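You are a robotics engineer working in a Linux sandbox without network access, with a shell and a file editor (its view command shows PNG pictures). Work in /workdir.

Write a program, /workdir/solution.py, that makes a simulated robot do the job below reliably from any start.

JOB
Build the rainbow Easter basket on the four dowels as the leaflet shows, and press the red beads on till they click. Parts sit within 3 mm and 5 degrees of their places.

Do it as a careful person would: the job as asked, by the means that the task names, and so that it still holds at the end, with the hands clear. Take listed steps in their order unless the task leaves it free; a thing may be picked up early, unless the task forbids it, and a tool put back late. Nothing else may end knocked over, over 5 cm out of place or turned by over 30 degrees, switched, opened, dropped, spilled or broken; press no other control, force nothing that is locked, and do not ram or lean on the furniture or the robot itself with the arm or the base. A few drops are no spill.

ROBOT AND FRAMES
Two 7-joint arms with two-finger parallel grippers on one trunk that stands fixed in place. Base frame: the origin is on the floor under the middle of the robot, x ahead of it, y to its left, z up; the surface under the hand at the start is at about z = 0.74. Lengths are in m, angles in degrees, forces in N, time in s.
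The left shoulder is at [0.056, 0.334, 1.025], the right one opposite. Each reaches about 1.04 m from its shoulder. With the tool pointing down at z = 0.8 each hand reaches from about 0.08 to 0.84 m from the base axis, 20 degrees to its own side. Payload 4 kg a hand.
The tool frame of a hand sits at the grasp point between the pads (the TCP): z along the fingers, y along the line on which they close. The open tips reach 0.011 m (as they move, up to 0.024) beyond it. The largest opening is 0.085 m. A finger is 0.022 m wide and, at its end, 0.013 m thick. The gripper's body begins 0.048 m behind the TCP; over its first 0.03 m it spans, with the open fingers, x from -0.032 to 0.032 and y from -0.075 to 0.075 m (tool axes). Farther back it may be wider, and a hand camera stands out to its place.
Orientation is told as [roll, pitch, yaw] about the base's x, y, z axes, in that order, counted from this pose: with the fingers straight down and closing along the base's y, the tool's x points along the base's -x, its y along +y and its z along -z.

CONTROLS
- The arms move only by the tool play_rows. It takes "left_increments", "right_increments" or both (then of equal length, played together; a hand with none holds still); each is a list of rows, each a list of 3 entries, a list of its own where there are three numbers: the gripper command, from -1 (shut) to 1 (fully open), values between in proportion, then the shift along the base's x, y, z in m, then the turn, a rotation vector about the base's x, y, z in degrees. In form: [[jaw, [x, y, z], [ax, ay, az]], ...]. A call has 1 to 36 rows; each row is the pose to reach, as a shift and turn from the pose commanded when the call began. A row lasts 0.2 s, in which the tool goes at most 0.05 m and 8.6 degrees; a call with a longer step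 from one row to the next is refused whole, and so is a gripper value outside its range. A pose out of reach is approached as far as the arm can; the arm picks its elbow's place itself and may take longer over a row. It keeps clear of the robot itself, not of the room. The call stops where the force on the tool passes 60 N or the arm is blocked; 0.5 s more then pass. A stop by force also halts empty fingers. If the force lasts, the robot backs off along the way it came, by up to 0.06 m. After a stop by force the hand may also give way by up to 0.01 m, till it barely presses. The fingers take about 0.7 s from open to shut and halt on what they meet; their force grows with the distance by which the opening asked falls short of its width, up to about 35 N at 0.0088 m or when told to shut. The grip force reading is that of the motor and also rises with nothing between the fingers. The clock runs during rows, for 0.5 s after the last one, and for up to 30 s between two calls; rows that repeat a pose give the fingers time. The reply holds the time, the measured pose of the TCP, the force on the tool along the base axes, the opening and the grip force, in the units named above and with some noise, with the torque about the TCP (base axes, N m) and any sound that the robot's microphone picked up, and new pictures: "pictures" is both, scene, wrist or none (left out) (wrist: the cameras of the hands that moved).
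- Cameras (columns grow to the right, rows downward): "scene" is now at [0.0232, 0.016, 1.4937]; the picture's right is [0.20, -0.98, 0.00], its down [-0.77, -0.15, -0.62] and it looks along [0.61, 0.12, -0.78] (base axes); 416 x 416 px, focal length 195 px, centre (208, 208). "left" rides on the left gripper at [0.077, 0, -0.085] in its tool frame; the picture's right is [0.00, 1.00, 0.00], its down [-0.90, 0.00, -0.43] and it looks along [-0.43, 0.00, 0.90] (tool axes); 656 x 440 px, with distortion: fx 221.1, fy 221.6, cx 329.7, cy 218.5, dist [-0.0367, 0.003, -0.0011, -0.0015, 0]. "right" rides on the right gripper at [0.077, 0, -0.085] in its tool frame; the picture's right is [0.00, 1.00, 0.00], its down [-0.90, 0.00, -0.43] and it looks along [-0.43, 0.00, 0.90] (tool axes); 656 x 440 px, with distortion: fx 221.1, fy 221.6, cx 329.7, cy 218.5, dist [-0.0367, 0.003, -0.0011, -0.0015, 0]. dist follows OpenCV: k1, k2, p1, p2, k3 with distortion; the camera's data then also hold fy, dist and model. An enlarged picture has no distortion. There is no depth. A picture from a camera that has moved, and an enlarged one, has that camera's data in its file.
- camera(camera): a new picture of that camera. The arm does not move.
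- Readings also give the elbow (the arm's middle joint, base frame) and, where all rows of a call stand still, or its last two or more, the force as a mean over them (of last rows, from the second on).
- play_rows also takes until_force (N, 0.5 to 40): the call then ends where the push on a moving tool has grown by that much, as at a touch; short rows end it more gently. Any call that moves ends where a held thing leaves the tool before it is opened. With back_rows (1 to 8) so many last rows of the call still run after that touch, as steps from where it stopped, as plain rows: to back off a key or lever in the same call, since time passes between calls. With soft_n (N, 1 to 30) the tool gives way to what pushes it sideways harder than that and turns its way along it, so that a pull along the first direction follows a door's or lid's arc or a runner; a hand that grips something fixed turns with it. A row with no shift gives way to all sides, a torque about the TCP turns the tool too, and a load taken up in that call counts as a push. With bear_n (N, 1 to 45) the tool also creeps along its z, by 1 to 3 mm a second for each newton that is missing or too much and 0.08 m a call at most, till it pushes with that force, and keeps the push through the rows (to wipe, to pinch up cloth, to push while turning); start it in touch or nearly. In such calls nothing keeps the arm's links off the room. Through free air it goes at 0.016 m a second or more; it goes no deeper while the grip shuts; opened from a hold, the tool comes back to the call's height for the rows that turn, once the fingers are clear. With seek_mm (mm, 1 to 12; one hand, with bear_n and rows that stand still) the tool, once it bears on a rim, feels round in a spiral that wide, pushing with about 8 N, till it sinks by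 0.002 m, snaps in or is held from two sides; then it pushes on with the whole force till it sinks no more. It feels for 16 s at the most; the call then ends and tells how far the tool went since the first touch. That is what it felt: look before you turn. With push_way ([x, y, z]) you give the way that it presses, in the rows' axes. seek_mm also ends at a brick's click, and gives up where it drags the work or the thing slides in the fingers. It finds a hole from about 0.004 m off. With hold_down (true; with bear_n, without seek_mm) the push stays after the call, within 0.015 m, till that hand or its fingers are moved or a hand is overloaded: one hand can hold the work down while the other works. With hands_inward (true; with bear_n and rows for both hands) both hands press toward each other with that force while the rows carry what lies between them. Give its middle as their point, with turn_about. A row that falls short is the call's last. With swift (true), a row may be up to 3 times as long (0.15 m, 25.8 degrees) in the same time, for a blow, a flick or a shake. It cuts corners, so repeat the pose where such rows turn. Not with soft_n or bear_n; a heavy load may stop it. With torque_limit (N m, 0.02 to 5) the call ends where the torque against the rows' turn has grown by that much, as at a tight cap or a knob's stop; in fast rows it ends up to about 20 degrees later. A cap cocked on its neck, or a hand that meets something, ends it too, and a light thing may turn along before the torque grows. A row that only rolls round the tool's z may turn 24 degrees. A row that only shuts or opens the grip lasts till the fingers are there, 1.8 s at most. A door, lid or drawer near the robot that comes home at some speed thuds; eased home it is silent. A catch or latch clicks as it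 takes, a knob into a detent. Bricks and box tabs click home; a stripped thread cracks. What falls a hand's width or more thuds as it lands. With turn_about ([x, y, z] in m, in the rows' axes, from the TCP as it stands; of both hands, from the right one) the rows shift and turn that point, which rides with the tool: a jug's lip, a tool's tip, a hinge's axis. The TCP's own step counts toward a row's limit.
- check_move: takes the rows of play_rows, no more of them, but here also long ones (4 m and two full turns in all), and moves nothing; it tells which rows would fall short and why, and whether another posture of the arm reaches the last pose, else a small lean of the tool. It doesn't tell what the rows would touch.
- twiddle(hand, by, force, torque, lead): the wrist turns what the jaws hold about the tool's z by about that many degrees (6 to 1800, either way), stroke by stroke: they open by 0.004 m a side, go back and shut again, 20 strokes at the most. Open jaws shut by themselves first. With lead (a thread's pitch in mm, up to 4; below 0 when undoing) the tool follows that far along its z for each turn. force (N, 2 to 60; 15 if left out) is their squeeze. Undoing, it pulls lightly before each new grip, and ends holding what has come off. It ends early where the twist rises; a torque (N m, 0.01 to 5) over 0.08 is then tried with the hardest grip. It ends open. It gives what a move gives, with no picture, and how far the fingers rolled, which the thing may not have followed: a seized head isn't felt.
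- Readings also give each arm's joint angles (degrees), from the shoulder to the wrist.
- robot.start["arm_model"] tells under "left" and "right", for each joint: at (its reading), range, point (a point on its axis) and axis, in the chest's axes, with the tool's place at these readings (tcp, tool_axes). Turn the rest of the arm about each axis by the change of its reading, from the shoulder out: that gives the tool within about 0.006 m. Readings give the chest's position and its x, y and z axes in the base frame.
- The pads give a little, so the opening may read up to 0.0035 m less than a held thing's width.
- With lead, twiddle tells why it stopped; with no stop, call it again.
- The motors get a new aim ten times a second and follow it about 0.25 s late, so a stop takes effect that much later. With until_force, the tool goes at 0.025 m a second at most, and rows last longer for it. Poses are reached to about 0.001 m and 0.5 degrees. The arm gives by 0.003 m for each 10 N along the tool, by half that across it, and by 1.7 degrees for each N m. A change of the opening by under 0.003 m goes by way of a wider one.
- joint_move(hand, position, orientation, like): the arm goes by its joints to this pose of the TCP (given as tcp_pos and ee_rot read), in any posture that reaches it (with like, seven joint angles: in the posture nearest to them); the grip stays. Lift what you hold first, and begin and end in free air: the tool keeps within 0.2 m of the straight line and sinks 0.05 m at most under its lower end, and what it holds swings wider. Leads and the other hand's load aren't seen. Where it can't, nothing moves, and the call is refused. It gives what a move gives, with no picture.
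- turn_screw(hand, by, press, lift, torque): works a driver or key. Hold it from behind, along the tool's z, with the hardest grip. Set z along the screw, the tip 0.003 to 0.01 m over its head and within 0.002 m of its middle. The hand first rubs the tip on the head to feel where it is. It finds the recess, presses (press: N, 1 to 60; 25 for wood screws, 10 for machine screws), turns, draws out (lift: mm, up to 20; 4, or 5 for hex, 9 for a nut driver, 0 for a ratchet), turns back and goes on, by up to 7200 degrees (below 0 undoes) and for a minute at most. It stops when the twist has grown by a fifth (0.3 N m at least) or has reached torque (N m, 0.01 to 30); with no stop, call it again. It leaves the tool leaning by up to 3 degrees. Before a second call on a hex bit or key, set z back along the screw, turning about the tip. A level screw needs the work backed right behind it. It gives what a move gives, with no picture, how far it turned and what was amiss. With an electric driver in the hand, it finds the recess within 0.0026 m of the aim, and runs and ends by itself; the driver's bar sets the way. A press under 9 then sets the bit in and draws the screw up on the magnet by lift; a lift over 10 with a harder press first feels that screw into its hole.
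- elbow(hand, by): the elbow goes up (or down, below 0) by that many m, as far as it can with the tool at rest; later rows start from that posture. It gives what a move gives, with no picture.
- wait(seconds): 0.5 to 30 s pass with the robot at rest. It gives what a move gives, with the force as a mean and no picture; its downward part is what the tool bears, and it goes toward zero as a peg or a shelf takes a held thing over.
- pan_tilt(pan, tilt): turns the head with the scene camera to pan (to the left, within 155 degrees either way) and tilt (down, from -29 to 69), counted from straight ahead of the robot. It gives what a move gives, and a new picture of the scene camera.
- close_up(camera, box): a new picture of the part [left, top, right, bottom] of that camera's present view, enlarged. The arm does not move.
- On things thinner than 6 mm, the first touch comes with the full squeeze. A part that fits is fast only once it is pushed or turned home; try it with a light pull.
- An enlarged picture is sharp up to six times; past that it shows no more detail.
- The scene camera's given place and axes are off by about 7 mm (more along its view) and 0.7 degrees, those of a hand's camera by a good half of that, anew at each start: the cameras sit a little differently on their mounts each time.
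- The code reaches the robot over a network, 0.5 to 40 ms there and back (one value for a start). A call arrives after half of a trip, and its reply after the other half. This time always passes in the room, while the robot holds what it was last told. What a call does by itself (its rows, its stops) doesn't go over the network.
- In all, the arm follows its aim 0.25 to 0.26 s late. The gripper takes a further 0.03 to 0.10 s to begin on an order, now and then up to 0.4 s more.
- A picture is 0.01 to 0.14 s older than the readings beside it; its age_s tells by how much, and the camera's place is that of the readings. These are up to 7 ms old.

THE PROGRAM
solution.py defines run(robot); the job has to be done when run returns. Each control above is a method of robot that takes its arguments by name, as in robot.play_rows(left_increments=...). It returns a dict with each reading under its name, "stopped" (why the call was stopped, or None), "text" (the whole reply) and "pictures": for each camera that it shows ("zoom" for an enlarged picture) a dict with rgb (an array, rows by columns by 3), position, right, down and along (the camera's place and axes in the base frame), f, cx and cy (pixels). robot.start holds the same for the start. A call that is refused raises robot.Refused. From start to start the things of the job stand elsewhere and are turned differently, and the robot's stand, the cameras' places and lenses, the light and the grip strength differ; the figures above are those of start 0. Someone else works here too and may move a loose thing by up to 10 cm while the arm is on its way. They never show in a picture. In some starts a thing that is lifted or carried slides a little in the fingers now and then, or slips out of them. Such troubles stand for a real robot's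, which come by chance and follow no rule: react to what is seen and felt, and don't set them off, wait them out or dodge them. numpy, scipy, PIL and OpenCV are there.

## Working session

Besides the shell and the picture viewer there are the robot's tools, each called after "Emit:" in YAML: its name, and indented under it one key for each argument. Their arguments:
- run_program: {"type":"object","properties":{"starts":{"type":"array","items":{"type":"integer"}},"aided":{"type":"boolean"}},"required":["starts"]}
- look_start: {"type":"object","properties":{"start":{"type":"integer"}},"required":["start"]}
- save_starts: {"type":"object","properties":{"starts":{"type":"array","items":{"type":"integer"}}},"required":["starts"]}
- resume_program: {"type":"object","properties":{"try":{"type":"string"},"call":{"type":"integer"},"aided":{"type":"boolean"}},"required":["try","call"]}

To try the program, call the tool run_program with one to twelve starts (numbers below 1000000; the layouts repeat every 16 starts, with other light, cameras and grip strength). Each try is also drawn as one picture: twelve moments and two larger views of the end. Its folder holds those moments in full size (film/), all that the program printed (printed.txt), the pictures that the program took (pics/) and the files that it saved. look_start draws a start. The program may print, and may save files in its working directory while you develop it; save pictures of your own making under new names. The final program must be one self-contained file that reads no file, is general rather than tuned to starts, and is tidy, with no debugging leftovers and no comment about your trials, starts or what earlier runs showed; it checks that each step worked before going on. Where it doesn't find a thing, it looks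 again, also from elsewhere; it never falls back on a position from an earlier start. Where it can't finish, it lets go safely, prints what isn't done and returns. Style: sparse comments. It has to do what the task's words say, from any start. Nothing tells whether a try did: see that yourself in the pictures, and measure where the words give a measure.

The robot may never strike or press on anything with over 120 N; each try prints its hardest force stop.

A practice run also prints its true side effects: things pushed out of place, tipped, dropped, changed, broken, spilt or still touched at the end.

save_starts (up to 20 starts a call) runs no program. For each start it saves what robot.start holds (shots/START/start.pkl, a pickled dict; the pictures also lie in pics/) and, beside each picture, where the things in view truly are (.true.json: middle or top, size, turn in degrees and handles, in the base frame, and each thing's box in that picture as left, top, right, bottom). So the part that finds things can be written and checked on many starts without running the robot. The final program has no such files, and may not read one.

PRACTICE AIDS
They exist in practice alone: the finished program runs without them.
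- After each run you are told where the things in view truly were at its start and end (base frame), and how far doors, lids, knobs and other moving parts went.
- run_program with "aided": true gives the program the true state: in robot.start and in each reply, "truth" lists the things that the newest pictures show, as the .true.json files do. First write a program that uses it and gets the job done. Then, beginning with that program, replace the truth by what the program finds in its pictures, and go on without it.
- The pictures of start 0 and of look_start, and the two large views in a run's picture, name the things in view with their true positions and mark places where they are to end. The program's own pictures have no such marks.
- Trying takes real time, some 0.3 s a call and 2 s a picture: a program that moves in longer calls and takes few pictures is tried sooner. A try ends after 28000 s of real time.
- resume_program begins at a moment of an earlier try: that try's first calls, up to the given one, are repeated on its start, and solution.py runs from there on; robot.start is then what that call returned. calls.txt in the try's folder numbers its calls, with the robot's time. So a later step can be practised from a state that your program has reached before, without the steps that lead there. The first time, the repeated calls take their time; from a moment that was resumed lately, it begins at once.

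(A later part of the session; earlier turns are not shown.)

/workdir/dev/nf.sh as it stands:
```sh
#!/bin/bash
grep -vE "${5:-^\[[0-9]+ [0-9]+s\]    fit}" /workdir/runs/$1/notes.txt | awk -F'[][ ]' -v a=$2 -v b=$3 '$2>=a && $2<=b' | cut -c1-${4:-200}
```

```bash
cd /workdir; grep -B7 "met something" runs/019_start0/notes.txt runs/019_start1/notes.txt -h | grep -v "fit green" | cut -c1-200; grep -E "TROUBLE|find_base|hunt" runs/019_start2/notes.txt | cut -c1-150
```

```text
[197 277s] survey 16 parts leaflet [0.8533 0.1211 0.74  ] 13.1s pu[0.555 0.325] pu[ 0.665 -0.255] bl[ 0.665 -0.075] bl[0.657 0.241] gr[0.465 0.527] gr[ 0.611 -0.075] ye[ 0.719 -0.073] ye[0.637 0.519] 
[197 277s] ====== red 1
[197 277s] grasp red bead [ 0.4053 -0.2129  0.752 ] y0.0 rp[ 0. -0.] right direct=True lean[  3. -12.] off-0.000 bite6.5 room14 span0.0210 tw-5 1.0s
[205 297s]    fit red bead pics[202, 206] q=0.99 d=[-3.4 -1.7 -3.2] r=[-0.  0. -0.]
[205 297s] grasp red bead [ 0.402  -0.2146  0.7475] y0.0 rp[ 0. -0.] left direct=True lean[ 0. -0.] off0.000 bite6.5 room14 span0.0210 tw-17 1.1s
[210 310s]    fit red bead pics[211] q=1.00 d=[ 0.1 -0.  -0. ] r=[-0.  -0.   0.3]
[213 315s] shift left at [ 0.4018 -0.2172  0.7711] F[-0.1  0.1  0.9] w0.0349 by [ 0.     -0.     -0.0205]
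[213 315s] TROUBLE in pick the fingers met something beside the red bead
--
[468 705s]    fit red bead pics[469] q=1.00 d=[-0.3 -0.2 -0.4] r=[-0.  0. -0.]
[468 705s] ====== red 3
[468 705s] grasp red bead [ 0.4032 -0.2147  0.752 ] y0.0 rp[ 0. -0.] right direct=True lean[ 0. -0.] off0.000 bite6.5 room14 span0.0210 tw-4 0.1s
[475 713s]    fit red bead pics[472, 476] q=0.99 d=[-1.2 -0.1 -4. ] r=[-0.  0.  0.]
[475 713s] grasp red bead [ 0.402  -0.2148  0.7475] y0.0 rp[ 0. -0.] right direct=True lean[ 0. -0.] off0.000 bite6.5 room14 span0.0210 tw-4 0.1s
[478 717s]    fit red bead pics[479] q=1.00 d=[-0.4  0.2 -0. ] r=[-0.   0.  -0.5]
[480 721s] shift right at [ 0.4027 -0.2149  0.7709] F[0.6 0.9 0. ] w0.035 by [-0.     -0.     -0.0195]
[480 721s] TROUBLE in pick the fingers met something beside the red bead
--
[504 752s] survey 14 parts leaflet [0.8529 0.1182 0.74  ] 13.8s pu[0.555 0.326] pu[ 0.663 -0.256] bl[ 0.665 -0.072] bl[0.657 0.24 ] gr[ 0.613 -0.074] gr[0.467 0.528] ye[ 0.719 -0.072] ye[0.639 0.52 ] 
[504 752s] ====== red 3
[504 752s] grasp red bead [ 0.4049 -0.2138  0.752 ] y0.0 rp[ 0. -0.] right direct=True lean[ 0. -0.] off0.000 bite6.5 room14 span0.0210 tw56 0.2s
[512 774s]    fit red bead pics[510, 513] q=0.99 d=[-2.9 -1.  -3.7] r=[-0.  0. -0.]
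[512 774s] grasp red bead [ 0.402  -0.2148  0.7475] y0.0 rp[ 0. -0.] right direct=True lean[ 0. -0.] off0.000 bite6.5 room14 span0.0210 tw56 0.2s
[515 778s]    fit red bead pics[516] q=1.00 d=[-0.1 -0.4 -0. ] r=[ 0.  -0.   0.2]
[518 782s] shift right at [ 0.4033 -0.2137  0.771 ] F[-0.1 -0.9  0.2] w0.0346 by [ 0.      0.     -0.0194]
[518 782s] TROUBLE in pick the fingers met something beside the red bead
--
[85 139s]    fit red bead pics[86] q=1.00 d=[ 0.   0.1 -1.2] r=[ 0.  0. -0.]
[85 139s] ====== red 1
[85 139s] grasp red bead [0.7136 0.209  0.752 ] y0.0 rp[ 0. -0.] left direct=True lean[ 0. -0.] off0.000 bite6.5 room14 span0.0210 tw-4 0.1s
[92 146s]    fit red bead pics[90, 93] q=0.99 d=[ 2.6 -2.2 -4.4] r=[-0. -0. -0.]
[92 146s] grasp red bead [0.7162 0.2068 0.7475] y0.0 rp[ 0. -0.] left direct=True lean[ 0. -0.] off0.000 bite6.5 room14 span0.0210 tw-34 0.2s
[95 151s]    fit red bead pics[96] q=1.00 d=[-0.1  0.1  0. ] r=[-0.   0.  -0.1]
[97 155s] shift left at [0.7165 0.2068 0.7711] F[-1.   0.4  0.9] w0.0354 by [-0.     -0.     -0.0212]
[97 155s] TROUBLE in pick the fingers met something beside the red bead
[5 15s] find_base [0.2982 0.0771 0.767 ] y0.4 rp[ 0. -0.]
[104 168s] TROUBLE in seat the red bead does not go on its dowels
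[135 223s] TROUBLE in pick the red bead has moved
[321 518s] TROUBLE in seat the red bead does not go on its dowels
[460 759s] TROUBLE in seat the red bead does not go on its dowels
```

```bash
cd /workdir; for d in runs/01[3-7]*; do grep -A8 -E "grasp red bead \[[^]]*0.7475" $d/notes.txt | grep -E "grasp red.*0.7475|shift|pick |TROUBLE" | head -6 | sed "s#^#${d:5} #" | cut -c1-175; done | head -70; diff <(sed -n '/^class Grasp/,/^class Scene/p' dev/src_015/e_plan.py) <(sed -n '/^class Grasp/,/^class Scene/p' src/e_plan.py); grep -n bites dev/src_015/*.py
```

```text
013_start0 [615 779s] grasp red bead [ 0.4018 -0.2145  0.7475] y-0.0 rp[ 0. -0.] left direct=True lean[ 0. -0.] off0.000 bite6.5 room14 span0.0210 tw58 0.3s
013_start0 [626 792s] pick True left at [ 0.4024 -0.2156  0.8068] F[ 0.2  0.2 -0.6] w0.0209 hold z 0.0158 planned 0.0178
013_start3 [513 675s] grasp red bead [0.2431 0.3977 0.7475] y-0.0 rp[ 0. -0.] left direct=True lean[ 0. 12.] off0.000 bite4.3 room14 span0.0210 tw-14 0.3s
013_start3 [522 686s] pick True left at [0.2544 0.3972 0.8089] F[-0.7 -0.4  0.3] w0.0195 hold z 0.0221 planned 0.0200
014_start0 [58 102s] grasp red bead [ 0.402  -0.2146  0.7475] y0.0 rp[ 0. -0.] left direct=True lean[ 0. -0.] off0.000 bite6.5 room14 span0.0210 tw58 0.4s
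014_start0 [66 120s] shift left at [ 0.4002 -0.2136  0.7646] F[ 0.4 -0.1 -0.1] w0.0347 by [-0.      0.     -0.0205]
014_start0 [69 123s] pick True left at [ 0.4016 -0.2144  0.8067] F[ 0.9  0.1 -0.7] w0.0207 hold z 0.0171 planned 0.0178
015_start101 [578 778s] grasp red bead [0.2939 0.384  0.7475] y-0.0 rp[ 0. -0.] left direct=True lean[0. 6.] off0.000 bite5.4 room14 span0.0210 tw-10 0.4s
015_start101 [584 787s] shift left at [0.2977 0.3847 0.7664] F[0.5 0.6 0.6] w0.035 by [-0.002  -0.     -0.0186]
015_start101 [587 791s] pick True left at [0.2973 0.3846 0.8077] F[-0.4  0.7 -0.2] w0.0201 hold z 0.0191 planned 0.0189
015_start104 [535 713s] grasp red bead [0.3969 0.1844 0.7475] y-0.0 rp[ 0. -0.] left direct=True lean[ 0. -0.] off0.000 bite6.5 room14 span0.0210 tw24 0.3s
015_start104 [542 722s] shift left at [0.3968 0.1827 0.7666] F[-0.3  0.7  0.4] w0.0353 by [ 0.      0.     -0.0219]
015_start104 [545 726s] pick True left at [0.3976 0.184  0.8083] F[ 0.4 -0.3 -0.6] w0.0197 hold z 0.0191 planned 0.0178
015_start108 [650 936s] grasp red bead [0.7855 0.2676 0.7475] y-0.0 rp[ 0. -0.] left direct=True lean[-0. -6.] off0.000 bite5.4 room14 span0.0210 tw5 0.3s
015_start108 [656 944s] shift left at [0.7825 0.2673 0.7673] F[0.8 0.5 0.2] w0.0358 by [ 0.002   0.     -0.0191]
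015_start108 [659 948s] pick True left at [0.7835 0.268  0.8082] F[-0.1  0.7  0. ] w0.02 hold z 0.0200 planned 0.0189
015_start111 [465 659s] grasp red bead [0.2936 0.4784 0.7475] y-0.0 rp[ 0. -0.] left direct=True lean[ 0. -0.] off0.000 bite6.5 room14 span0.0210 tw-31 0.3s
015_start111 [471 668s] shift left at [0.2933 0.4779 0.7659] F[0.5 0.3 0.1] w0.0348 by [ 0.     -0.     -0.0204]
015_start111 [474 672s] pick True left at [0.293  0.4777 0.8088] F[ 0.7 -0.2 -1.1] w0.021 hold z 0.0184 planned 0.0178
015_start97 [567 774s] grasp red bead [0.7161 0.2066 0.7475] y-0.0 rp[ 0. -0.] left direct=True lean[ 0. -0.] off0.000 bite6.5 room14 span0.0210 tw11 0.3s
015_start97 [573 783s] shift left at [0.715  0.2065 0.7664] F[-1.  -0.3 -0.1] w0.0351 by [-0.      0.     -0.0209]
015_start97 [576 786s] pick True left at [0.7134 0.2062 0.8064] F[-0.7  0.3 -0.9] w0.0198 hold z 0.0189 planned 0.0178
016_start112 [555 784s] grasp red bead [ 0.4017 -0.2153  0.7475] y0.0 rp[ 0. -0.] right direct=True lean[ 0. -0.] off0.000 bite6.5 room14 span0.0210 tw-4 0.6s
016_start112 [561 793s] shift right at [ 0.3998 -0.2161  0.7708] F[-0.5  0.8  0.2] w0.0351 by [ 0.     -0.     -0.0207]
016_start112 [564 797s] pick True right at [ 0.4871 -0.2047  0.8137] F[-0.1  0.4 -0.7] w0.0194 hold z 0.0233 planned 0.0178
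017_start109 [1111 1645s] grasp red bead [0.67   0.2985 0.7475] y0.0 rp[ 0. -0.] left direct=True lean[ 0. -0.] off0.000 bite6.5 room14 span0.0210 tw3 0.1s
017_start109 [1118 1654s] shift left at [0.6713 0.2973 0.7655] F[-0.3 -0.3  0.4] w0.0351 by [-0.     0.    -0.019]
017_start109 [1121 1657s] pick True left at [0.672  0.2963 0.8083] F[ 0.5 -0.1 -0.9] w0.0197 hold z 0.0180 planned 0.0178
017_start109 [1122 1662s] TROUBLE in travel the red bead slipped out of the fingers
017_start115 [775 1210s] grasp red bead [0.2432 0.3977 0.7475] y0.0 rp[ 0. -0.] left direct=True lean[-5. 19.] off0.006 bite5.1 room14 span0.0210 tw-2 1.7s
017_start115 [781 1219s] shift left at [0.2449 0.3951 0.7668] F[0.5 0.2 0.3] w0.0349 by [-0.0061 -0.0017 -0.0173]
017_start115 [784 1224s] pick True left at [0.3247 0.3518 0.8098] F[-0.3 -0.3  0.3] w0.0209 hold z 0.0185 planned 0.0192
017_start117 [1184 2016s] grasp red bead [0.294  0.3839 0.7475] y0.0 rp[ 0. -0.] left direct=True lean[-2.  6.] off0.006 bite6.0 room14 span0.0210 tw3 1.5s
017_start117 [1190 2026s] shift left at [0.2895 0.3821 0.7662] F[0.1 0.8 0.8] w0.0351 by [-0.002  -0.0006 -0.0203]
017_start117 [1193 2031s] pick True left at [0.3705 0.3826 0.8085] F[ 0.8 -0.5 -0.2] w0.0202 hold z 0.0181 planned 0.0183
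017_start117 [1194 2036s] TROUBLE in travel the red bead slipped out of the fingers
20,22c20,29
<         self.sunk_fingers = np.vstack(fingers) if max(floors) == TABLE else None
<         self.askew = np.degrees(np.arcsin(min(abs(self.hold[1, 2]), 1)))
<         self.square = self.askew < 7 and abs(offset) < 0.015
---
>         self.sunk_fingers = np.vstack(fingers) if max(floors) == TABLE and isinstance(part, Slat) else None
>         askew, tilt = np.degrees([np.arcsin(min(abs(self.hold[1, 2]), 1)), np.arccos(np.clip(-self.hold[2, 2], -1, 1))])
>         self.square = askew < 7 and abs(offset) < 0.015 and part.T[2, 2] > 0.9
>         self.cost = 300 * (part.bites[2] - self.bite) + 800 * max(part.bites[1] - self.bite, 0)
>         self.cost += 0.03 * min(askew, 90 - askew)
>         if isinstance(part, Bead):
>             self.cost += 0.12 * tilt * (part.T[2, 2] < 0.9)
>         if self.sunk_fingers is not None:
>             # It may have to be raked off the board's edge, which takes a finger's corner at the slat's end.
>             self.cost += 200 * (max(part.grip_offsets) - abs(offset)) + 0.15 * abs(abs(pitch) - 12)
dev/src_015/b_shapes.py:121:    bites, standing = (-0.003, 0.0, 0.0035), 55
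dev/src_015/b_shapes.py:150:    bites = (0.0, 0.002, 0.008)
dev/src_015/b_shapes.py:167:    bites = (0.002, 0.002, 0.0065)
dev/src_015/e_plan.py:36:        sink = min(sink, touch + part.bites[2])
dev/src_015/e_plan.py:110:            if grasp.bite < part.bites[0]:
dev/src_015/e_plan.py:112:            prior += 300 * (part.bites[2] - grasp.bite) + 0.03 * min(grasp.askew, 90 - grasp.askew)
dev/src_015/e_plan.py:124:                    fit_to_seat = grasp.square and grasp.bite >= part.bites[1]
dev/src_015/f_job.py:213:        if grasp.bite - short < part.bites[0] - 0.001:
dev/src_015/f_job.py:222:        return grasp.bite - short >= part.bites[1] - 0.001
```

```bash
cd /workdir; dev/nf.sh 017_start124 50 135 190 'fit green'; echo; dev/nf.sh 017_start107 1005 1260 190 'fit green|reply: left' | grep -E "INJ|hunt|drag|grasp|shift|pick|TROU"; echo; dev/nf.sh 017_start117 421 612 190 | grep -v survey
```

```text
[50 84s] survey 17 parts leaflet [0.8497 0.0321 0.74  ] 13.3s pu[0.552 0.274] pu[0.404 0.044] bl[0.714 0.274] bl[ 0.662 -0.122] gr[0.496 0.498] gr[ 0.582 -0.106] ye[ 0.736 -0.19 ] ye[0.602 0
[50 84s] ====== purple 0
[50 84s] grasp purple slat [0.5517 0.2741 0.752 ] y92.0 rp[ 0. -0.] left direct=True lean[ 0. -0.] off0.000 bite3.0 room14 span0.0180 tw-81 0.6s
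[56 104s]    fit purple slat pics[54, 57] q=0.90 d=[ 0.8 -0.9  0.2] r=[-1.5  0.  -0.1]
[56 104s] grasp purple slat [0.5526 0.2749 0.7525] y91.9 rp[ 0. -0.] left direct=True lean[ 0. -0.] off0.000 bite3.5 room9 span0.0180 tw-81 0.5s
[59 108s]    fit purple slat pics[60] q=0.98 d=[-0.2  0.  -0. ] r=[-0.  0.  0.]
[62 112s] shift left at [0.5538 0.2755 0.7718] F[0.5 0.1 0. ] w0.0273 by [ 0.     -0.     -0.0124]
[65 115s] pick True left at [0.5537 0.2754 0.8138] F[-0.2  0.6 -0.5] w0.0179 hold z 0.0193 planned 0.0209
[68 120s]    fit purple slat pics[69] q=0.97 d=[-0.4  0.3 -0.5] r=[ 0.1 -0.2  0. ]
[72 123s] line_up True left at [0.473  0.0661 0.8674] F[-0.9  1.   0.2] w0.0179 base [0.5274 0.0596 0.7675] y-6.1 rp[ 0. -0.] err[-0.   0.3 75.6] tw-63 lean[-0.1 -0.1]
[73 127s] sink left -0.9 left at [0.4725 0.0659 0.8539] F[-0.1 -0.5 -0.1] w0.0179
[74 127s]    fit purple slat pics[75] q=0.97 d=[-0.1 -0.  -0. ] r=[ 0.3 -0.1 -0. ]
[75 130s] sink left 0.8 left at [0.4724 0.0666 0.7967] F[ 0.8 -0.6 -0.4] w0.0179
[76 132s] sink left 1.3 left at [0.4725 0.0662 0.7922] F[ 0.5 -0.5  0.9] w0.0179
[78 135s] seat True
[80 136s]    fit purple slat pics[81] q=0.99 d=[ 0.4  0.6 -0.6] r=[ 0.1 -0.3  0. ]
[80 136s] ====== purple 1
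[80 136s] grasp purple slat [0.4037 0.0441 0.752 ] y88.0 rp[ 0. -0.] left direct=True lean[ 0. -0.] off0.012 bite3.0 room14 span0.0180 tw-53 5.4s
[86 146s]    fit purple slat pics[84, 87] q=0.61 d=[ 0.3  0.3 -5.9] r=[ 8.  -0.2  1.8]
[86 146s]    fit purple slat pics[84, 87] q=0.61 d=[ 0.1 -2.  -3.1] r=[-24.7   0.6   1.8]
[86 146s]    fit purple slat pics[84, 87] q=0.92 d=[ 0.2  1.1 -1.1] r=[-0.3 -1.   1.7]
[86 146s] grasp purple slat [0.4035 0.0443 0.7485] y90.0 rp[-35.2   0.2] left direct=False lean[ -0. -10.] off0.025 bite1.9 room14 span0.0201 tw-48 7.0s
[89 157s]    fit purple slat pics[90] q=0.98 d=[0.2 0.4 0. ] r=[ 0. -0. -0.]
[92 161s] shift left at [0.3982 0.0698 0.7704] F[-0.3 -0.5  0.8] w0.0339 by [ 0.0021 -0.     -0.0118]
[93 163s]    reply: stopped in row 1 (left hand): the force on the tool passed its limit at 60 N (the readings are from after the stop)
[93 163s] TROUBLE in pick the fingers missed the purple slat
[112 187s] survey 16 parts leaflet [0.8491 0.0352 0.74  ] 12.9s pu[0.395 0.045] bl[0.715 0.273] bl[ 0.661 -0.127] gr[0.495 0.499] gr[ 0.581 -0.109] ye[0.601 0.303] ye[ 0.737 -0.191] or[ 0.43
[112 187s] ====== purple 1
[112 187s] grasp purple slat [0.3951 0.0452 0.752 ] y88.0 rp[ 0. -0.] right direct=True lean[ 0. -0.] off-0.012 bite3.0 room14 span0.0180 tw39 4.8s
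[119 211s]    fit purple slat pics[117, 120] q=0.97 d=[-1.6  3.5 -6.5] r=[1.6 0.1 0.6]
[119 211s] grasp purple slat [0.3915 0.0438 0.7445] y88.6 rp[ 0. -0.] right direct=False lean[12. -0.] off-0.051 bite1.2 room9 span0.0180 tw42 6.9s
[122 222s]    fit purple slat pics[123] q=0.96 d=[-0.8 -0.1  0. ] r=[-0.   0.  -0.1]
[124 225s] shift right at [0.393  0.0891 0.7734] F[0.  0.3 0.6] w0.0267 by [ 0.0001  0.0023 -0.011 ]
[128 230s] shift right at [0.3828 0.0881 0.7672] F[-0.7  0.1  0.1] w0.0269 by [-0.     -0.     -0.0028]
[131 233s] pick True right at [0.3839 0.0879 0.8096] F[-0.3  0.5 -0.6] w0.018 hold z 0.0124 planned 0.0124
[131 233s] free_spot [0.4837 0.2972 0.7752] lean[12. -0.] 2.6s
[133 243s] shift right at [0.4836 0.2968 0.7751] F[0.8 0.4 0.9] w0.018 by [-0.     -0.     -0.0264]

[1006 1651s] pick True left at [0.5598 0.3655 0.8163] F[-0.2  0.  -1. ] w0.0204 hold z 0.0180 planned 0.0178
[1007 1655s] INJECTED drop of red bead at [0.348  0.1462 0.8848] rel base [-0.0061  0.0704  0.1177] row 12 of 18
[1007 1655s] TROUBLE in travel the red bead slipped out of the fingers
[1029 1681s] grasp red bead [ 0.5378 -0.2882  0.752 ] y0.0 rp[ 0. -0.] right direct=True lean[ 0. -0.] off0.000 bite6.5 room14 span0.0210 tw-5 2.5s
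[1036 1691s] grasp red bead [ 0.5389 -0.2848  0.7555] y0.0 rp[ 0. -0.] right direct=True lean[ 0. -0.] off0.000 bite6.5 room14 span0.0210 tw-6 1.9s
[1041 1700s] shift right at [ 0.5379 -0.2847  0.7742] F[ 0.4 -0.5  0. ] w0.0355 by [-0.    -0.    -0.019]
[1044 1705s] pick True right at [ 0.5388 -0.2643  0.817 ] F[ 0.  -0.1 -0.2] w0.0198 hold z 0.0187 planned 0.0178
[1055 1723s] grasp red bead [ 0.3758 -0.2302  0.752 ] y0.0 rp[ 0. -0.] right direct=True lean[ 0. -0.] off0.000 bite6.5 room14 span0.0210 tw-3 0.1s
[1062 1731s] grasp red bead [ 0.3759 -0.2309  0.7555] y0.0 rp[ 0. -0.] right direct=True lean[ 0. -0.] off0.000 bite6.5 room14 span0.0210 tw-3 0.1s
[1069 1740s] shift right at [ 0.3758 -0.2316  0.7739] F[-0.2 -0.5  0.4] w0.0358 by [-0.     -0.     -0.0214]
[1072 1744s] pick True right at [ 0.3769 -0.2307  0.8177] F[ 0.6 -0.2  0.5] w0.0204 hold z 0.0184 planned 0.0178
[1083 1759s] grasp red bead [0.4098 0.1758 0.752 ] y0.0 rp[ 0. -0.] left direct=True lean[-12.   3.] off-0.006 bite6.5 room14 span0.0210 tw88 9.0s
[1091 1782s] grasp red bead [0.4106 0.1789 0.7555] y0.0 rp[ 0. -0.] left direct=True lean[-6.  2.] off-0.006 bite4.7 room14 span0.0210 tw93 8.2s
[1097 1798s] shift left at [0.4126 0.1864 0.7745] F[0.  0.1 0. ] w0.0356 by [-0.0005 -0.0018 -0.018 ]
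[1100 1801s] pick True left at [0.4108 0.1859 0.8179] F[0.3 0.  0.2] w0.0211 hold z 0.0197 planned 0.0196
[1102 1808s] INJECTED drop of red bead at [0.2973 0.0131 0.9345] rel base [-0.0562 -0.0626  0.1674] row 10 of 14
[1102 1808s] TROUBLE in travel the red bead slipped out of the fingers
[1160 1890s] hunt True red bead [0.389  0.094  0.7773] y0.0 rp[-0.  0.] 2.1s
[1160 1890s] grasp NONE red bead [0.389  0.094  0.7773] y0.0 rp[-0.  0.] 11.4s
[1183 1934s] grasp NONE red bead [0.3889 0.0938 0.7772] y-162.0 rp[ 0. 74.] 15.2s
[1183 1934s] TROUBLE in drag no hand can get at the red bead
[1238 2034s] hunt True red bead [0.3889 0.0939 0.7777] y-0.0 rp[-0. -0.] 2.1s
[1238 2034s] grasp NONE red bead [0.3889 0.0939 0.7777] y-0.0 rp[-0. -0.] 13.1s
[1259 2078s] hunt True red bead [0.3888 0.094  0.7776] y-0.0 rp[-0. -0.] 2.2s
[1259 2078s] grasp NONE red bead [0.3888 0.094  0.7776] y-0.0 rp[-0. -0.] 12.4s
[1259 2078s] TROUBLE in drag no hand can get at the red bead

[422 742s] INJECTED drop of green slat at [0.3392 0.0876 0.8867] rel base [-0.046   0.0072  0.1191] row 10 of 15
[422 742s] TROUBLE in travel the green slat slipped out of the fingers
[475 833s] hunt False green slat [0.4297 0.1939 0.8651] y12.9 rp[-0.1 -0.1] 9.3s
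[489 865s]    reply: left hand out of reach, approached as far as the arm can: row 7 (row 7: joint 1 at its end (1 is at the shoulder); short by 0.006 m and 2.0 degrees)
[490 866s]    reply: left hand out of reach, approached as far as the arm can: row 1 (row 1: joint 1 at its end (1 is at the shoulder); short by 0.004 m and 1.0 degrees)
[492 867s] hunt True green slat [0.3605 0.1059 0.7858] y118.4 rp[ -5.7 -10.6] 10.3s
[492 867s] ====== green 4
[492 867s] grasp green slat [0.3605 0.1059 0.7858] y118.4 rp[ -5.7 -10.6] left direct=True lean[9. 5.] off-0.012 bite3.5 room14 span0.0188 tw-21 8.9s
[502 900s]    reply: left hand out of reach, approached as far as the arm can: row 3 (row 3: joint 1 at its end (1 is at the shoulder); short by 0.02 m and 5.0 degrees)
[502 900s] travel SHORT goal [0.2374 0.0739 0.9755] lean[ 18. -13.] tw-14 str0.440 left at [0.367  0.0595 0.9775] F[-0.2 -0.3  0.6] w0.0853 j[175.5 -45.1  92.1  99.9  50.1  87.2  28. ]
[513 912s] hunt True green slat [0.3592 0.1141 0.7679] y121.9 rp[ -2.3 -32.3] 9.0s
[513 912s] grasp NONE green slat [0.3592 0.1141 0.7679] y121.9 rp[ -2.3 -32.3] 22.3s
[513 912s] TROUBLE in drag no hand can get at the green slat
[525 964s] joint_move [-48.4, 16.9, -3.4, 90.5, 1.1, 72.8, 89.9]
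[566 1040s] hunt True green slat [0.361  0.106  0.7856] y119.1 rp[ -2.7 -11.9] 3.2s
[566 1040s] ====== green 4
[566 1040s] grasp green slat [0.361  0.106  0.7856] y119.1 rp[ -2.7 -11.9] left direct=True lean[10.  6.] off-0.012 bite3.5 room14 span0.0184 tw-20 10.5s
[572 1060s] grasp green slat [0.3606 0.1059 0.786 ] y118.4 rp[ -3.5 -10.8] left direct=True lean[9. 5.] off-0.012 bite3.5 room14 span0.0185 tw-21 7.9s
[579 1077s] shift left at [0.3692 0.0928 0.804 ] F[-0.3  0.  -0.4] w0.0319 by [-0.0011  0.0021 -0.0123]
[582 1080s] pick True left at [0.3693 0.0921 0.847 ] F[-0.2  0.1 -0.7] w0.0182 hold z 0.0206 planned 0.0204
[590 1089s] line_up True left at [0.3317 0.0692 0.8682] F[0.1 0.7 0.7] w0.0182 base [0.3853 0.0799 0.7676] y0.1 rp[ 0. -0.] err[ 0.1  0.2 57.5] tw-49 lean[-0.6  3.8]
[591 1092s] sink left 0.5 left at [0.3316 0.0685 0.8562] F[0.7 0.3 0.5] w0.0182
[593 1094s] sink left -0.9 left at [0.332  0.0697 0.8138] F[-0.2 -0.5 -0.2] w0.0182
[594 1096s] sink left 1.0 left at [0.3319 0.0689 0.8107] F[ 0.2 -0.8  0.9] w0.0182
[596 1098s] seat True
[598 1100s] ====== green 5
[598 1100s] grasp green slat [ 0.3349 -0.2782  0.752 ] y108.0 rp[ 0. -0.] right direct=True lean[ 0. -0.] off0.000 bite3.0 room14 span0.0180 tw-83 0.4s
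[606 1112s] grasp green slat [ 0.335  -0.2763  0.7525] y108.1 rp[ 0. -0.] right direct=True lean[ 0. -0.] off0.000 bite3.5 room14 span0.0180 tw-84 0.2s
[612 1120s] shift right at [ 0.3355 -0.2765  0.7748] F[ 1.2 -0.4  0.7] w0.032 by [-0.      0.     -0.0138]
```

```bash
cd /workdir; awk '/^start/{s=$2} /slat/{ if ($10+0>3) print s, $0}' lay.txt | cut -c1-110 | head -30; for d in runs/01[2-7]*; do grep -A9 -E "grasp \w+ slat.*rp\[ *-?([2-9][0-9]|1[5-9])\." $d/notes.txt 2>/dev/null| grep -E "grasp.*rp\[ *-?([2-9][0-9]|1[5-9])\.|pick |TROUBLE|reply" | sed "s#^#${d:5} #" | sed -E 's/ (left|right) at.*F/ F/; s/room.*//' | cut -c1-165; done | head -60
```

```text
1     basket slat [0.348, -0.085, 0.749] [0.14, 0.018, 0.009] 88.0 90 [0.74, 0.758] {}
2     basket slat [0.564, -0.212, 0.751] [0.14, 0.018, 0.009] 34.0 6 [0.74, 0.762] {}
4     basket slat [0.434, -0.351, 0.751] [0.14, 0.018, 0.009] -16.0 14 [0.74, 0.762] {}
6     basket slat [0.353, -0.154, 0.75] [0.14, 0.018, 0.009] 85.0 22 [0.74, 0.76] {}
6     basket slat [0.707, 0.46, 0.752] [0.14, 0.018, 0.009] -178.0 6 [0.74, 0.764] {}
7     basket slat [0.677, 0.431, 0.75] [0.14, 0.018, 0.009] -174.0 5 [0.74, 0.761] {}
8     basket slat [0.822, -0.225, 0.75] [0.14, 0.018, 0.009] 11.0 4 [0.74, 0.76] {}
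10     basket slat [0.655, -0.158, 0.749] [0.14, 0.018, 0.009] 89.0 36 [0.74, 0.758] {}
10     basket slat [0.662, 0.327, 0.751] [0.14, 0.018, 0.009] 97.0 20 [0.74, 0.762] {}
12     basket slat [0.404, 0.044, 0.749] [0.14, 0.018, 0.009] -90.0 36 [0.74, 0.758] {}
12     basket slat [0.407, 0.256, 0.752] [0.14, 0.018, 0.009] -74.0 16 [0.74, 0.764] {}
12     basket slat [0.495, 0.501, 0.749] [0.14, 0.018, 0.009] 0.0 39 [0.74, 0.758] {}
14     basket slat [0.449, 0.442, 0.752] [0.14, 0.018, 0.009] 71.0 6 [0.74, 0.764] {}
14     basket slat [0.619, 0.267, 0.752] [0.14, 0.018, 0.009] 114.0 11 [0.74, 0.763] {}
15     basket slat [0.701, -0.083, 0.75] [0.14, 0.018, 0.009] 175.0 4 [0.74, 0.759] {}
012_start1 [64 109s] grasp pink slat [ 0.3469 -0.0853  0.7496] y88.1 rp[-87.1  -0.4] right direct=False lean[ 0. -0.] off-0.000 bite-4.4 
012_start1 [72 125s] pick False F[-0.6  0.7  0.2] w0.0089 hold z 0.0249 planned 0.0239
012_start1 [85 145s] grasp pink slat [ 0.4557 -0.0834  0.7578] y46.9 rp[-89.8  -0.5] right direct=False lean[ 0. -0.] off0.006 bite3.5 
012_start1 [93 166s] pick True F[ 0.9 -0.5 -0.7] w0.0088 hold z 0.0198 planned 0.0206
012_start1 [95 166s] TROUBLE in free_spot no 
012_start1 [95 166s] TROUBLE in free_spot no 
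012_start12 [74 126s] grasp purple slat [0.404  0.044  0.7488] y90.0 rp[-36.5   0.1] left direct=False lean[ -0. -10.] off0.025 bite2.4 
012_start12 [81 143s] TROUBLE in pick the fingers missed the purple slat
012_start12 [83 146s] grasp purple slat [0.4035 0.0443 0.7483] y90.0 rp[-36.5   0.1] right direct=False lean[ -0. -10.] off-0.012 bite2.0 
012_start12 [102 194s] pick False F[ 0.3  0.5 -0.5] w0.0171 hold z 0.0294 planned 0.0232
012_start12 [154 273s] grasp green slat [0.4953 0.5004 0.7491] y0.1 rp[-38.6  -0.1] left direct=False lean[-10.  -0.] off0.000 bite2.4 
012_start12 [163 289s] pick True F[ 0.  -0.2  0.8] w0.0197 hold z 0.0220 planned 0.0216
013_start6 [363 474s] grasp orange slat [ 0.3522 -0.154   0.749 ] y85.1 rp[-20.7  -2.1] right direct=False lean[  1. -10.] off-0.000 bite0.3 
013_start6 [376 500s] pick True F[ 0.5  0.7 -0.6] w0.0181 hold z 0.0224 planned 0.0220
014_start1 [57 99s] grasp pink slat [ 0.3466 -0.0851  0.7499] y88.3 rp[-86.5  -0.5] right direct=False lean[ 0. -0.] off0.000 bite0.5 
014_start1 [65 115s] pick True F[1.  0.1 0.3] w0.0089 hold z 0.0238 planned 0.0237
014_start1 [79 136s] grasp pink slat [ 0.6243 -0.0861  0.7578] y90.0 rp[89.6 -0.3] right direct=False lean[0. 0.] off-0.000 bite3.5 
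014_start1 [89 159s] pick True F[-0.3 -0.8 -0.4] w0.009 hold z 0.0222 planned 0.0210
015_start102 [293 424s] grasp orange slat [ 0.3525 -0.1544  0.7493] y84.9 rp[-20.5  -2. ] right direct=True lean[  1. -14.] off0.000 bite0.3 
015_start102 [302 445s] pick True F[ 0.3 -0.3 -0.4] w0.0185 hold z 0.0233 planned 0.0231
015_start102 [303 447s]    reply: heard: thud, thud | stopped in row 8 (right hand): the held thing left the tool
015_start102 [303 447s] TROUBLE in travel the orange slat slipped out of the fingers
015_start106 [222 310s] grasp yellow slat [0.662  0.3273 0.7502] y97.3 rp[18.7 -2.8] left direct=True lean[ 1. 14.] off0.000 bite0.7 
015_start106 [230 327s] pick True F[-0.2  0.   0.4] w0.0184 hold z 0.0232 planned 0.0229
015_start106 [249 358s] grasp yellow slat [ 0.6549 -0.1576  0.7489] y89.0 rp[37.1  0. ] right direct=False lean[ 0. 10.] off0.000 bite2.5 
015_start106 [257 374s] pick True F[ 0.1  0.  -2. ] w0.0199 hold z 0.0214 planned 0.0217
015_start108 [88 137s] grasp purple slat [0.4036 0.0446 0.7486] y89.9 rp[-35.1  -0.1] left direct=False lean[  0. -10.] off0.025 bite2.0 
015_start108 [96 154s] pick True F[ 0.  -0.8 -0.2] w0.009 hold z 0.0215 planned 0.0221
015_start108 [107 171s] grasp purple slat [0.5503 0.2046 0.7575] y149.7 rp[90.   0.3] left direct=False lean[-0. -0.] off-0.000 bite3.5 
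015_start108 [116 190s] pick True F[-0.7  0.2 -1. ] w0.0087 hold z 0.0215 planned 0.0210
015_start108 [131 210s] grasp purple slat [0.4996 0.2308 0.7571] y119.9 rp[-89.5   0.1] left direct=False lean[-0. -0.] off0.000 bite3.5 
015_start108 [139 231s] pick True F[ 0.2  0.8 -0.8] w0.0086 hold z 0.0197 planned 0.0209
015_start108 [287 417s] grasp green slat [0.4949 0.5011 0.7495] y-0.0 rp[-36.3  -0.3] left direct=False lean[-10.  -0.] off0.000 bite3.1 
015_start108 [295 432s] pick True F[-0.9 -0.3 -0.6] w0.0092 hold z 0.0209 planned 0.0212
015_start108 [306 449s] grasp green slat [0.5173 0.3641 0.7575] y59.6 rp[-87.7  -0.3] left direct=False lean[ 0. -0.] off-0.000 bite3.5 
015_start108 [316 469s] pick True F[ 0.4 -0.8 -0.7] w0.0087 hold z 0.0217 planned 0.0208
015_start97 [440 612s] grasp pink slat [ 0.3467 -0.0848  0.7507] y88.2 rp[-87.7  -0.6] right direct=False lean[ 1. -0.] off0.000 bite1.4 
015_start97 [450 631s] pick True F[-0.7 -0.9 -0.5] w0.0092 hold z 0.0234 planned 0.0229
016_start102 [301 505s] grasp green slat [0.4851 0.2286 0.7789] y144.0 rp[ 19.8 -20.4] left direct=False lean[-3. 20.] off0.006 bite3.5 
016_start102 [307 534s] grasp green slat [0.485  0.229  0.7786] y144.1 rp[ 16.4 -19.9] left direct=True lean[-7. 15.] off0.006 bite3.5 
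016_start102 [316 558s] pick True F[ 0.1 -0.7 -0.2] w0.018 hold z 0.0218 planned 0.0218
016_start102 [506 823s] grasp orange slat [ 0.3526 -0.1543  0.7496] y84.9 rp[-21.4  -1.9] right direct=False lean[  1. -10.] off-0.000 bite1.2 
016_start102 [515 847s] pick True F[-0.1 -0.6  0.1] w0.0184 hold z 0.0220 planned 0.0214
016_start109 [314 463s] grasp green slat [ 0.4005 -0.1091  0.7664] y16.0 rp[-89.9  -0.1] right direct=False lean[ 0. -0.] off0.000 bite3.5 
016_start109 [324 494s] pick True F[-0.1  0.4 -1.5] w0.0086 hold z 0.0222 planned 0.0210
016_start113 [268 429s] grasp green slat [0.4605 0.0747 0.7944] y92.4 rp[-89.8   0. ] right direct=False lean[-0. -0.] off0.000 bite3.5 
016_start113 [294 500s] grasp green slat [0.4605 0.0747 0.7944] y-87.6 rp[89.7  0.2] right direct=False lean[0. 0.] off0.000 bite3.5 
016_start113 [303 542s] pick True F[ 0.6  1.  -0.1] w0.0087 hold z 0.0217 planned 0.0210
016_start124 [84 144s] grasp purple slat [0.4033 0.0445 0.7487] y90.0 rp[-34.9  -0. ] left direct=False lean[  0. -10.] off0.025 bite2.1 
016_start124 [90 160s]    reply: stopped in row 1 (left hand): the held thing left the tool
016_start124 [90 160s] TROUBLE in pick the fingers missed the purple slat
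016_start124 [112 204s] grasp purple slat [0.4023 0.0433 0.7493] y90.0 rp[-29.8  -0.2] right direct=False lean[ 0. -5.] off-0.025 bite1.5 
016_start124 [119 222s] TROUBLE in pick the fingers missed the purple slat
016_start127 [278 452s] grasp green slat [0.4212 0.3313 0.7568] y177.9 rp[89.3 -0.1] left direct=False lean[0. 0.] off0.025 bite3.5 
016_start127 [286 471s] pick True F[-0.6  0.   0.2] w0.0086 hold z 0.0194 planned 0.0209
016_start98 [872 1502s] grasp yellow slat [0.4604 0.0476 0.7554] y85.6 rp[21.2 -0. ] right direct=False lean[ 0. -0.] off0.000 bite3.5 
016_start98 [882 1531s] pick True F[ 0.3 -0.4 -0.5] w0.0183 hold z 0.0189 planned 0.0199
016_start98 [895 1556s] grasp yellow slat [0.4571 0.0459 0.7563] y88.7 rp[23.7  0.3] right direct=False lean[-0.  0.] off0.000 bite3.5 
016_start98 [906 1589s] pick True F[0.1 0.7 0. ] w0.0198 hold z 0.0185 planned 0.0203
016_start98 [919 1612s] grasp yellow slat [0.4545 0.0445 0.7563] y89.6 rp[15.9 -1. ] left direct=True lean[ 1. 10.] off0.000 bite1.0 
```

```bash
cd /workdir; ls; wc -l src/*; cat dev/build.sh; cat dev/ed.py
```

```text
dev
lay.py
lay.txt
m_scene.png
mos.py
o0.png
o1.png
ortho.py
pics
runs
shots
solution.py
src
start0
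v.png
v1.png
   92 src/a_geom.py
  230 src/b_shapes.py
  311 src/c_vision.py
  203 src/d_arm.py
  211 src/e_plan.py
  469 src/f_job.py
 1516 total
#!/bin/bash
# build.sh [maxtrouble] [maxparts] [extra.py]
cd /workdir; cat src/*.py > solution.py
if [ -n "$1" ]; then cat dev/log.py >> solution.py; echo "MAXTROUBLE,MAXPARTS=$1,${2:-99}" >> solution.py; [ -n "$3" ] && cat dev/$3 >> solution.py; fi
python -c "import solution"
def sub(f,a,b,n=1):
    f='/workdir/src/'+{'a':'a_geom','b':'b_shapes','c':'c_vision','d':'d_arm','e':'e_plan','f':'f_job'}[f]+'.py'
    s=open(f).read(); assert s.count(a)>=1,(f,a); assert n==0 or s.count(a)==n,(f,a,s.count(a)); open(f,'w').write(s.replace(a,b))
def between(f,a,z,b):
    f='/workdir/src/'+{'a':'a_geom','b':'b_shapes','c':'c_vision','d':'d_arm','e':'e_plan','f':'f_job'}[f]+'.py'
    s=open(f).read(); assert s.count(a)==1,(a,s.count(a)); i=s.index(a); j=s.index(z,i) if z else len(s); open(f,'w').write(s[:i]+b+s[j:])
```

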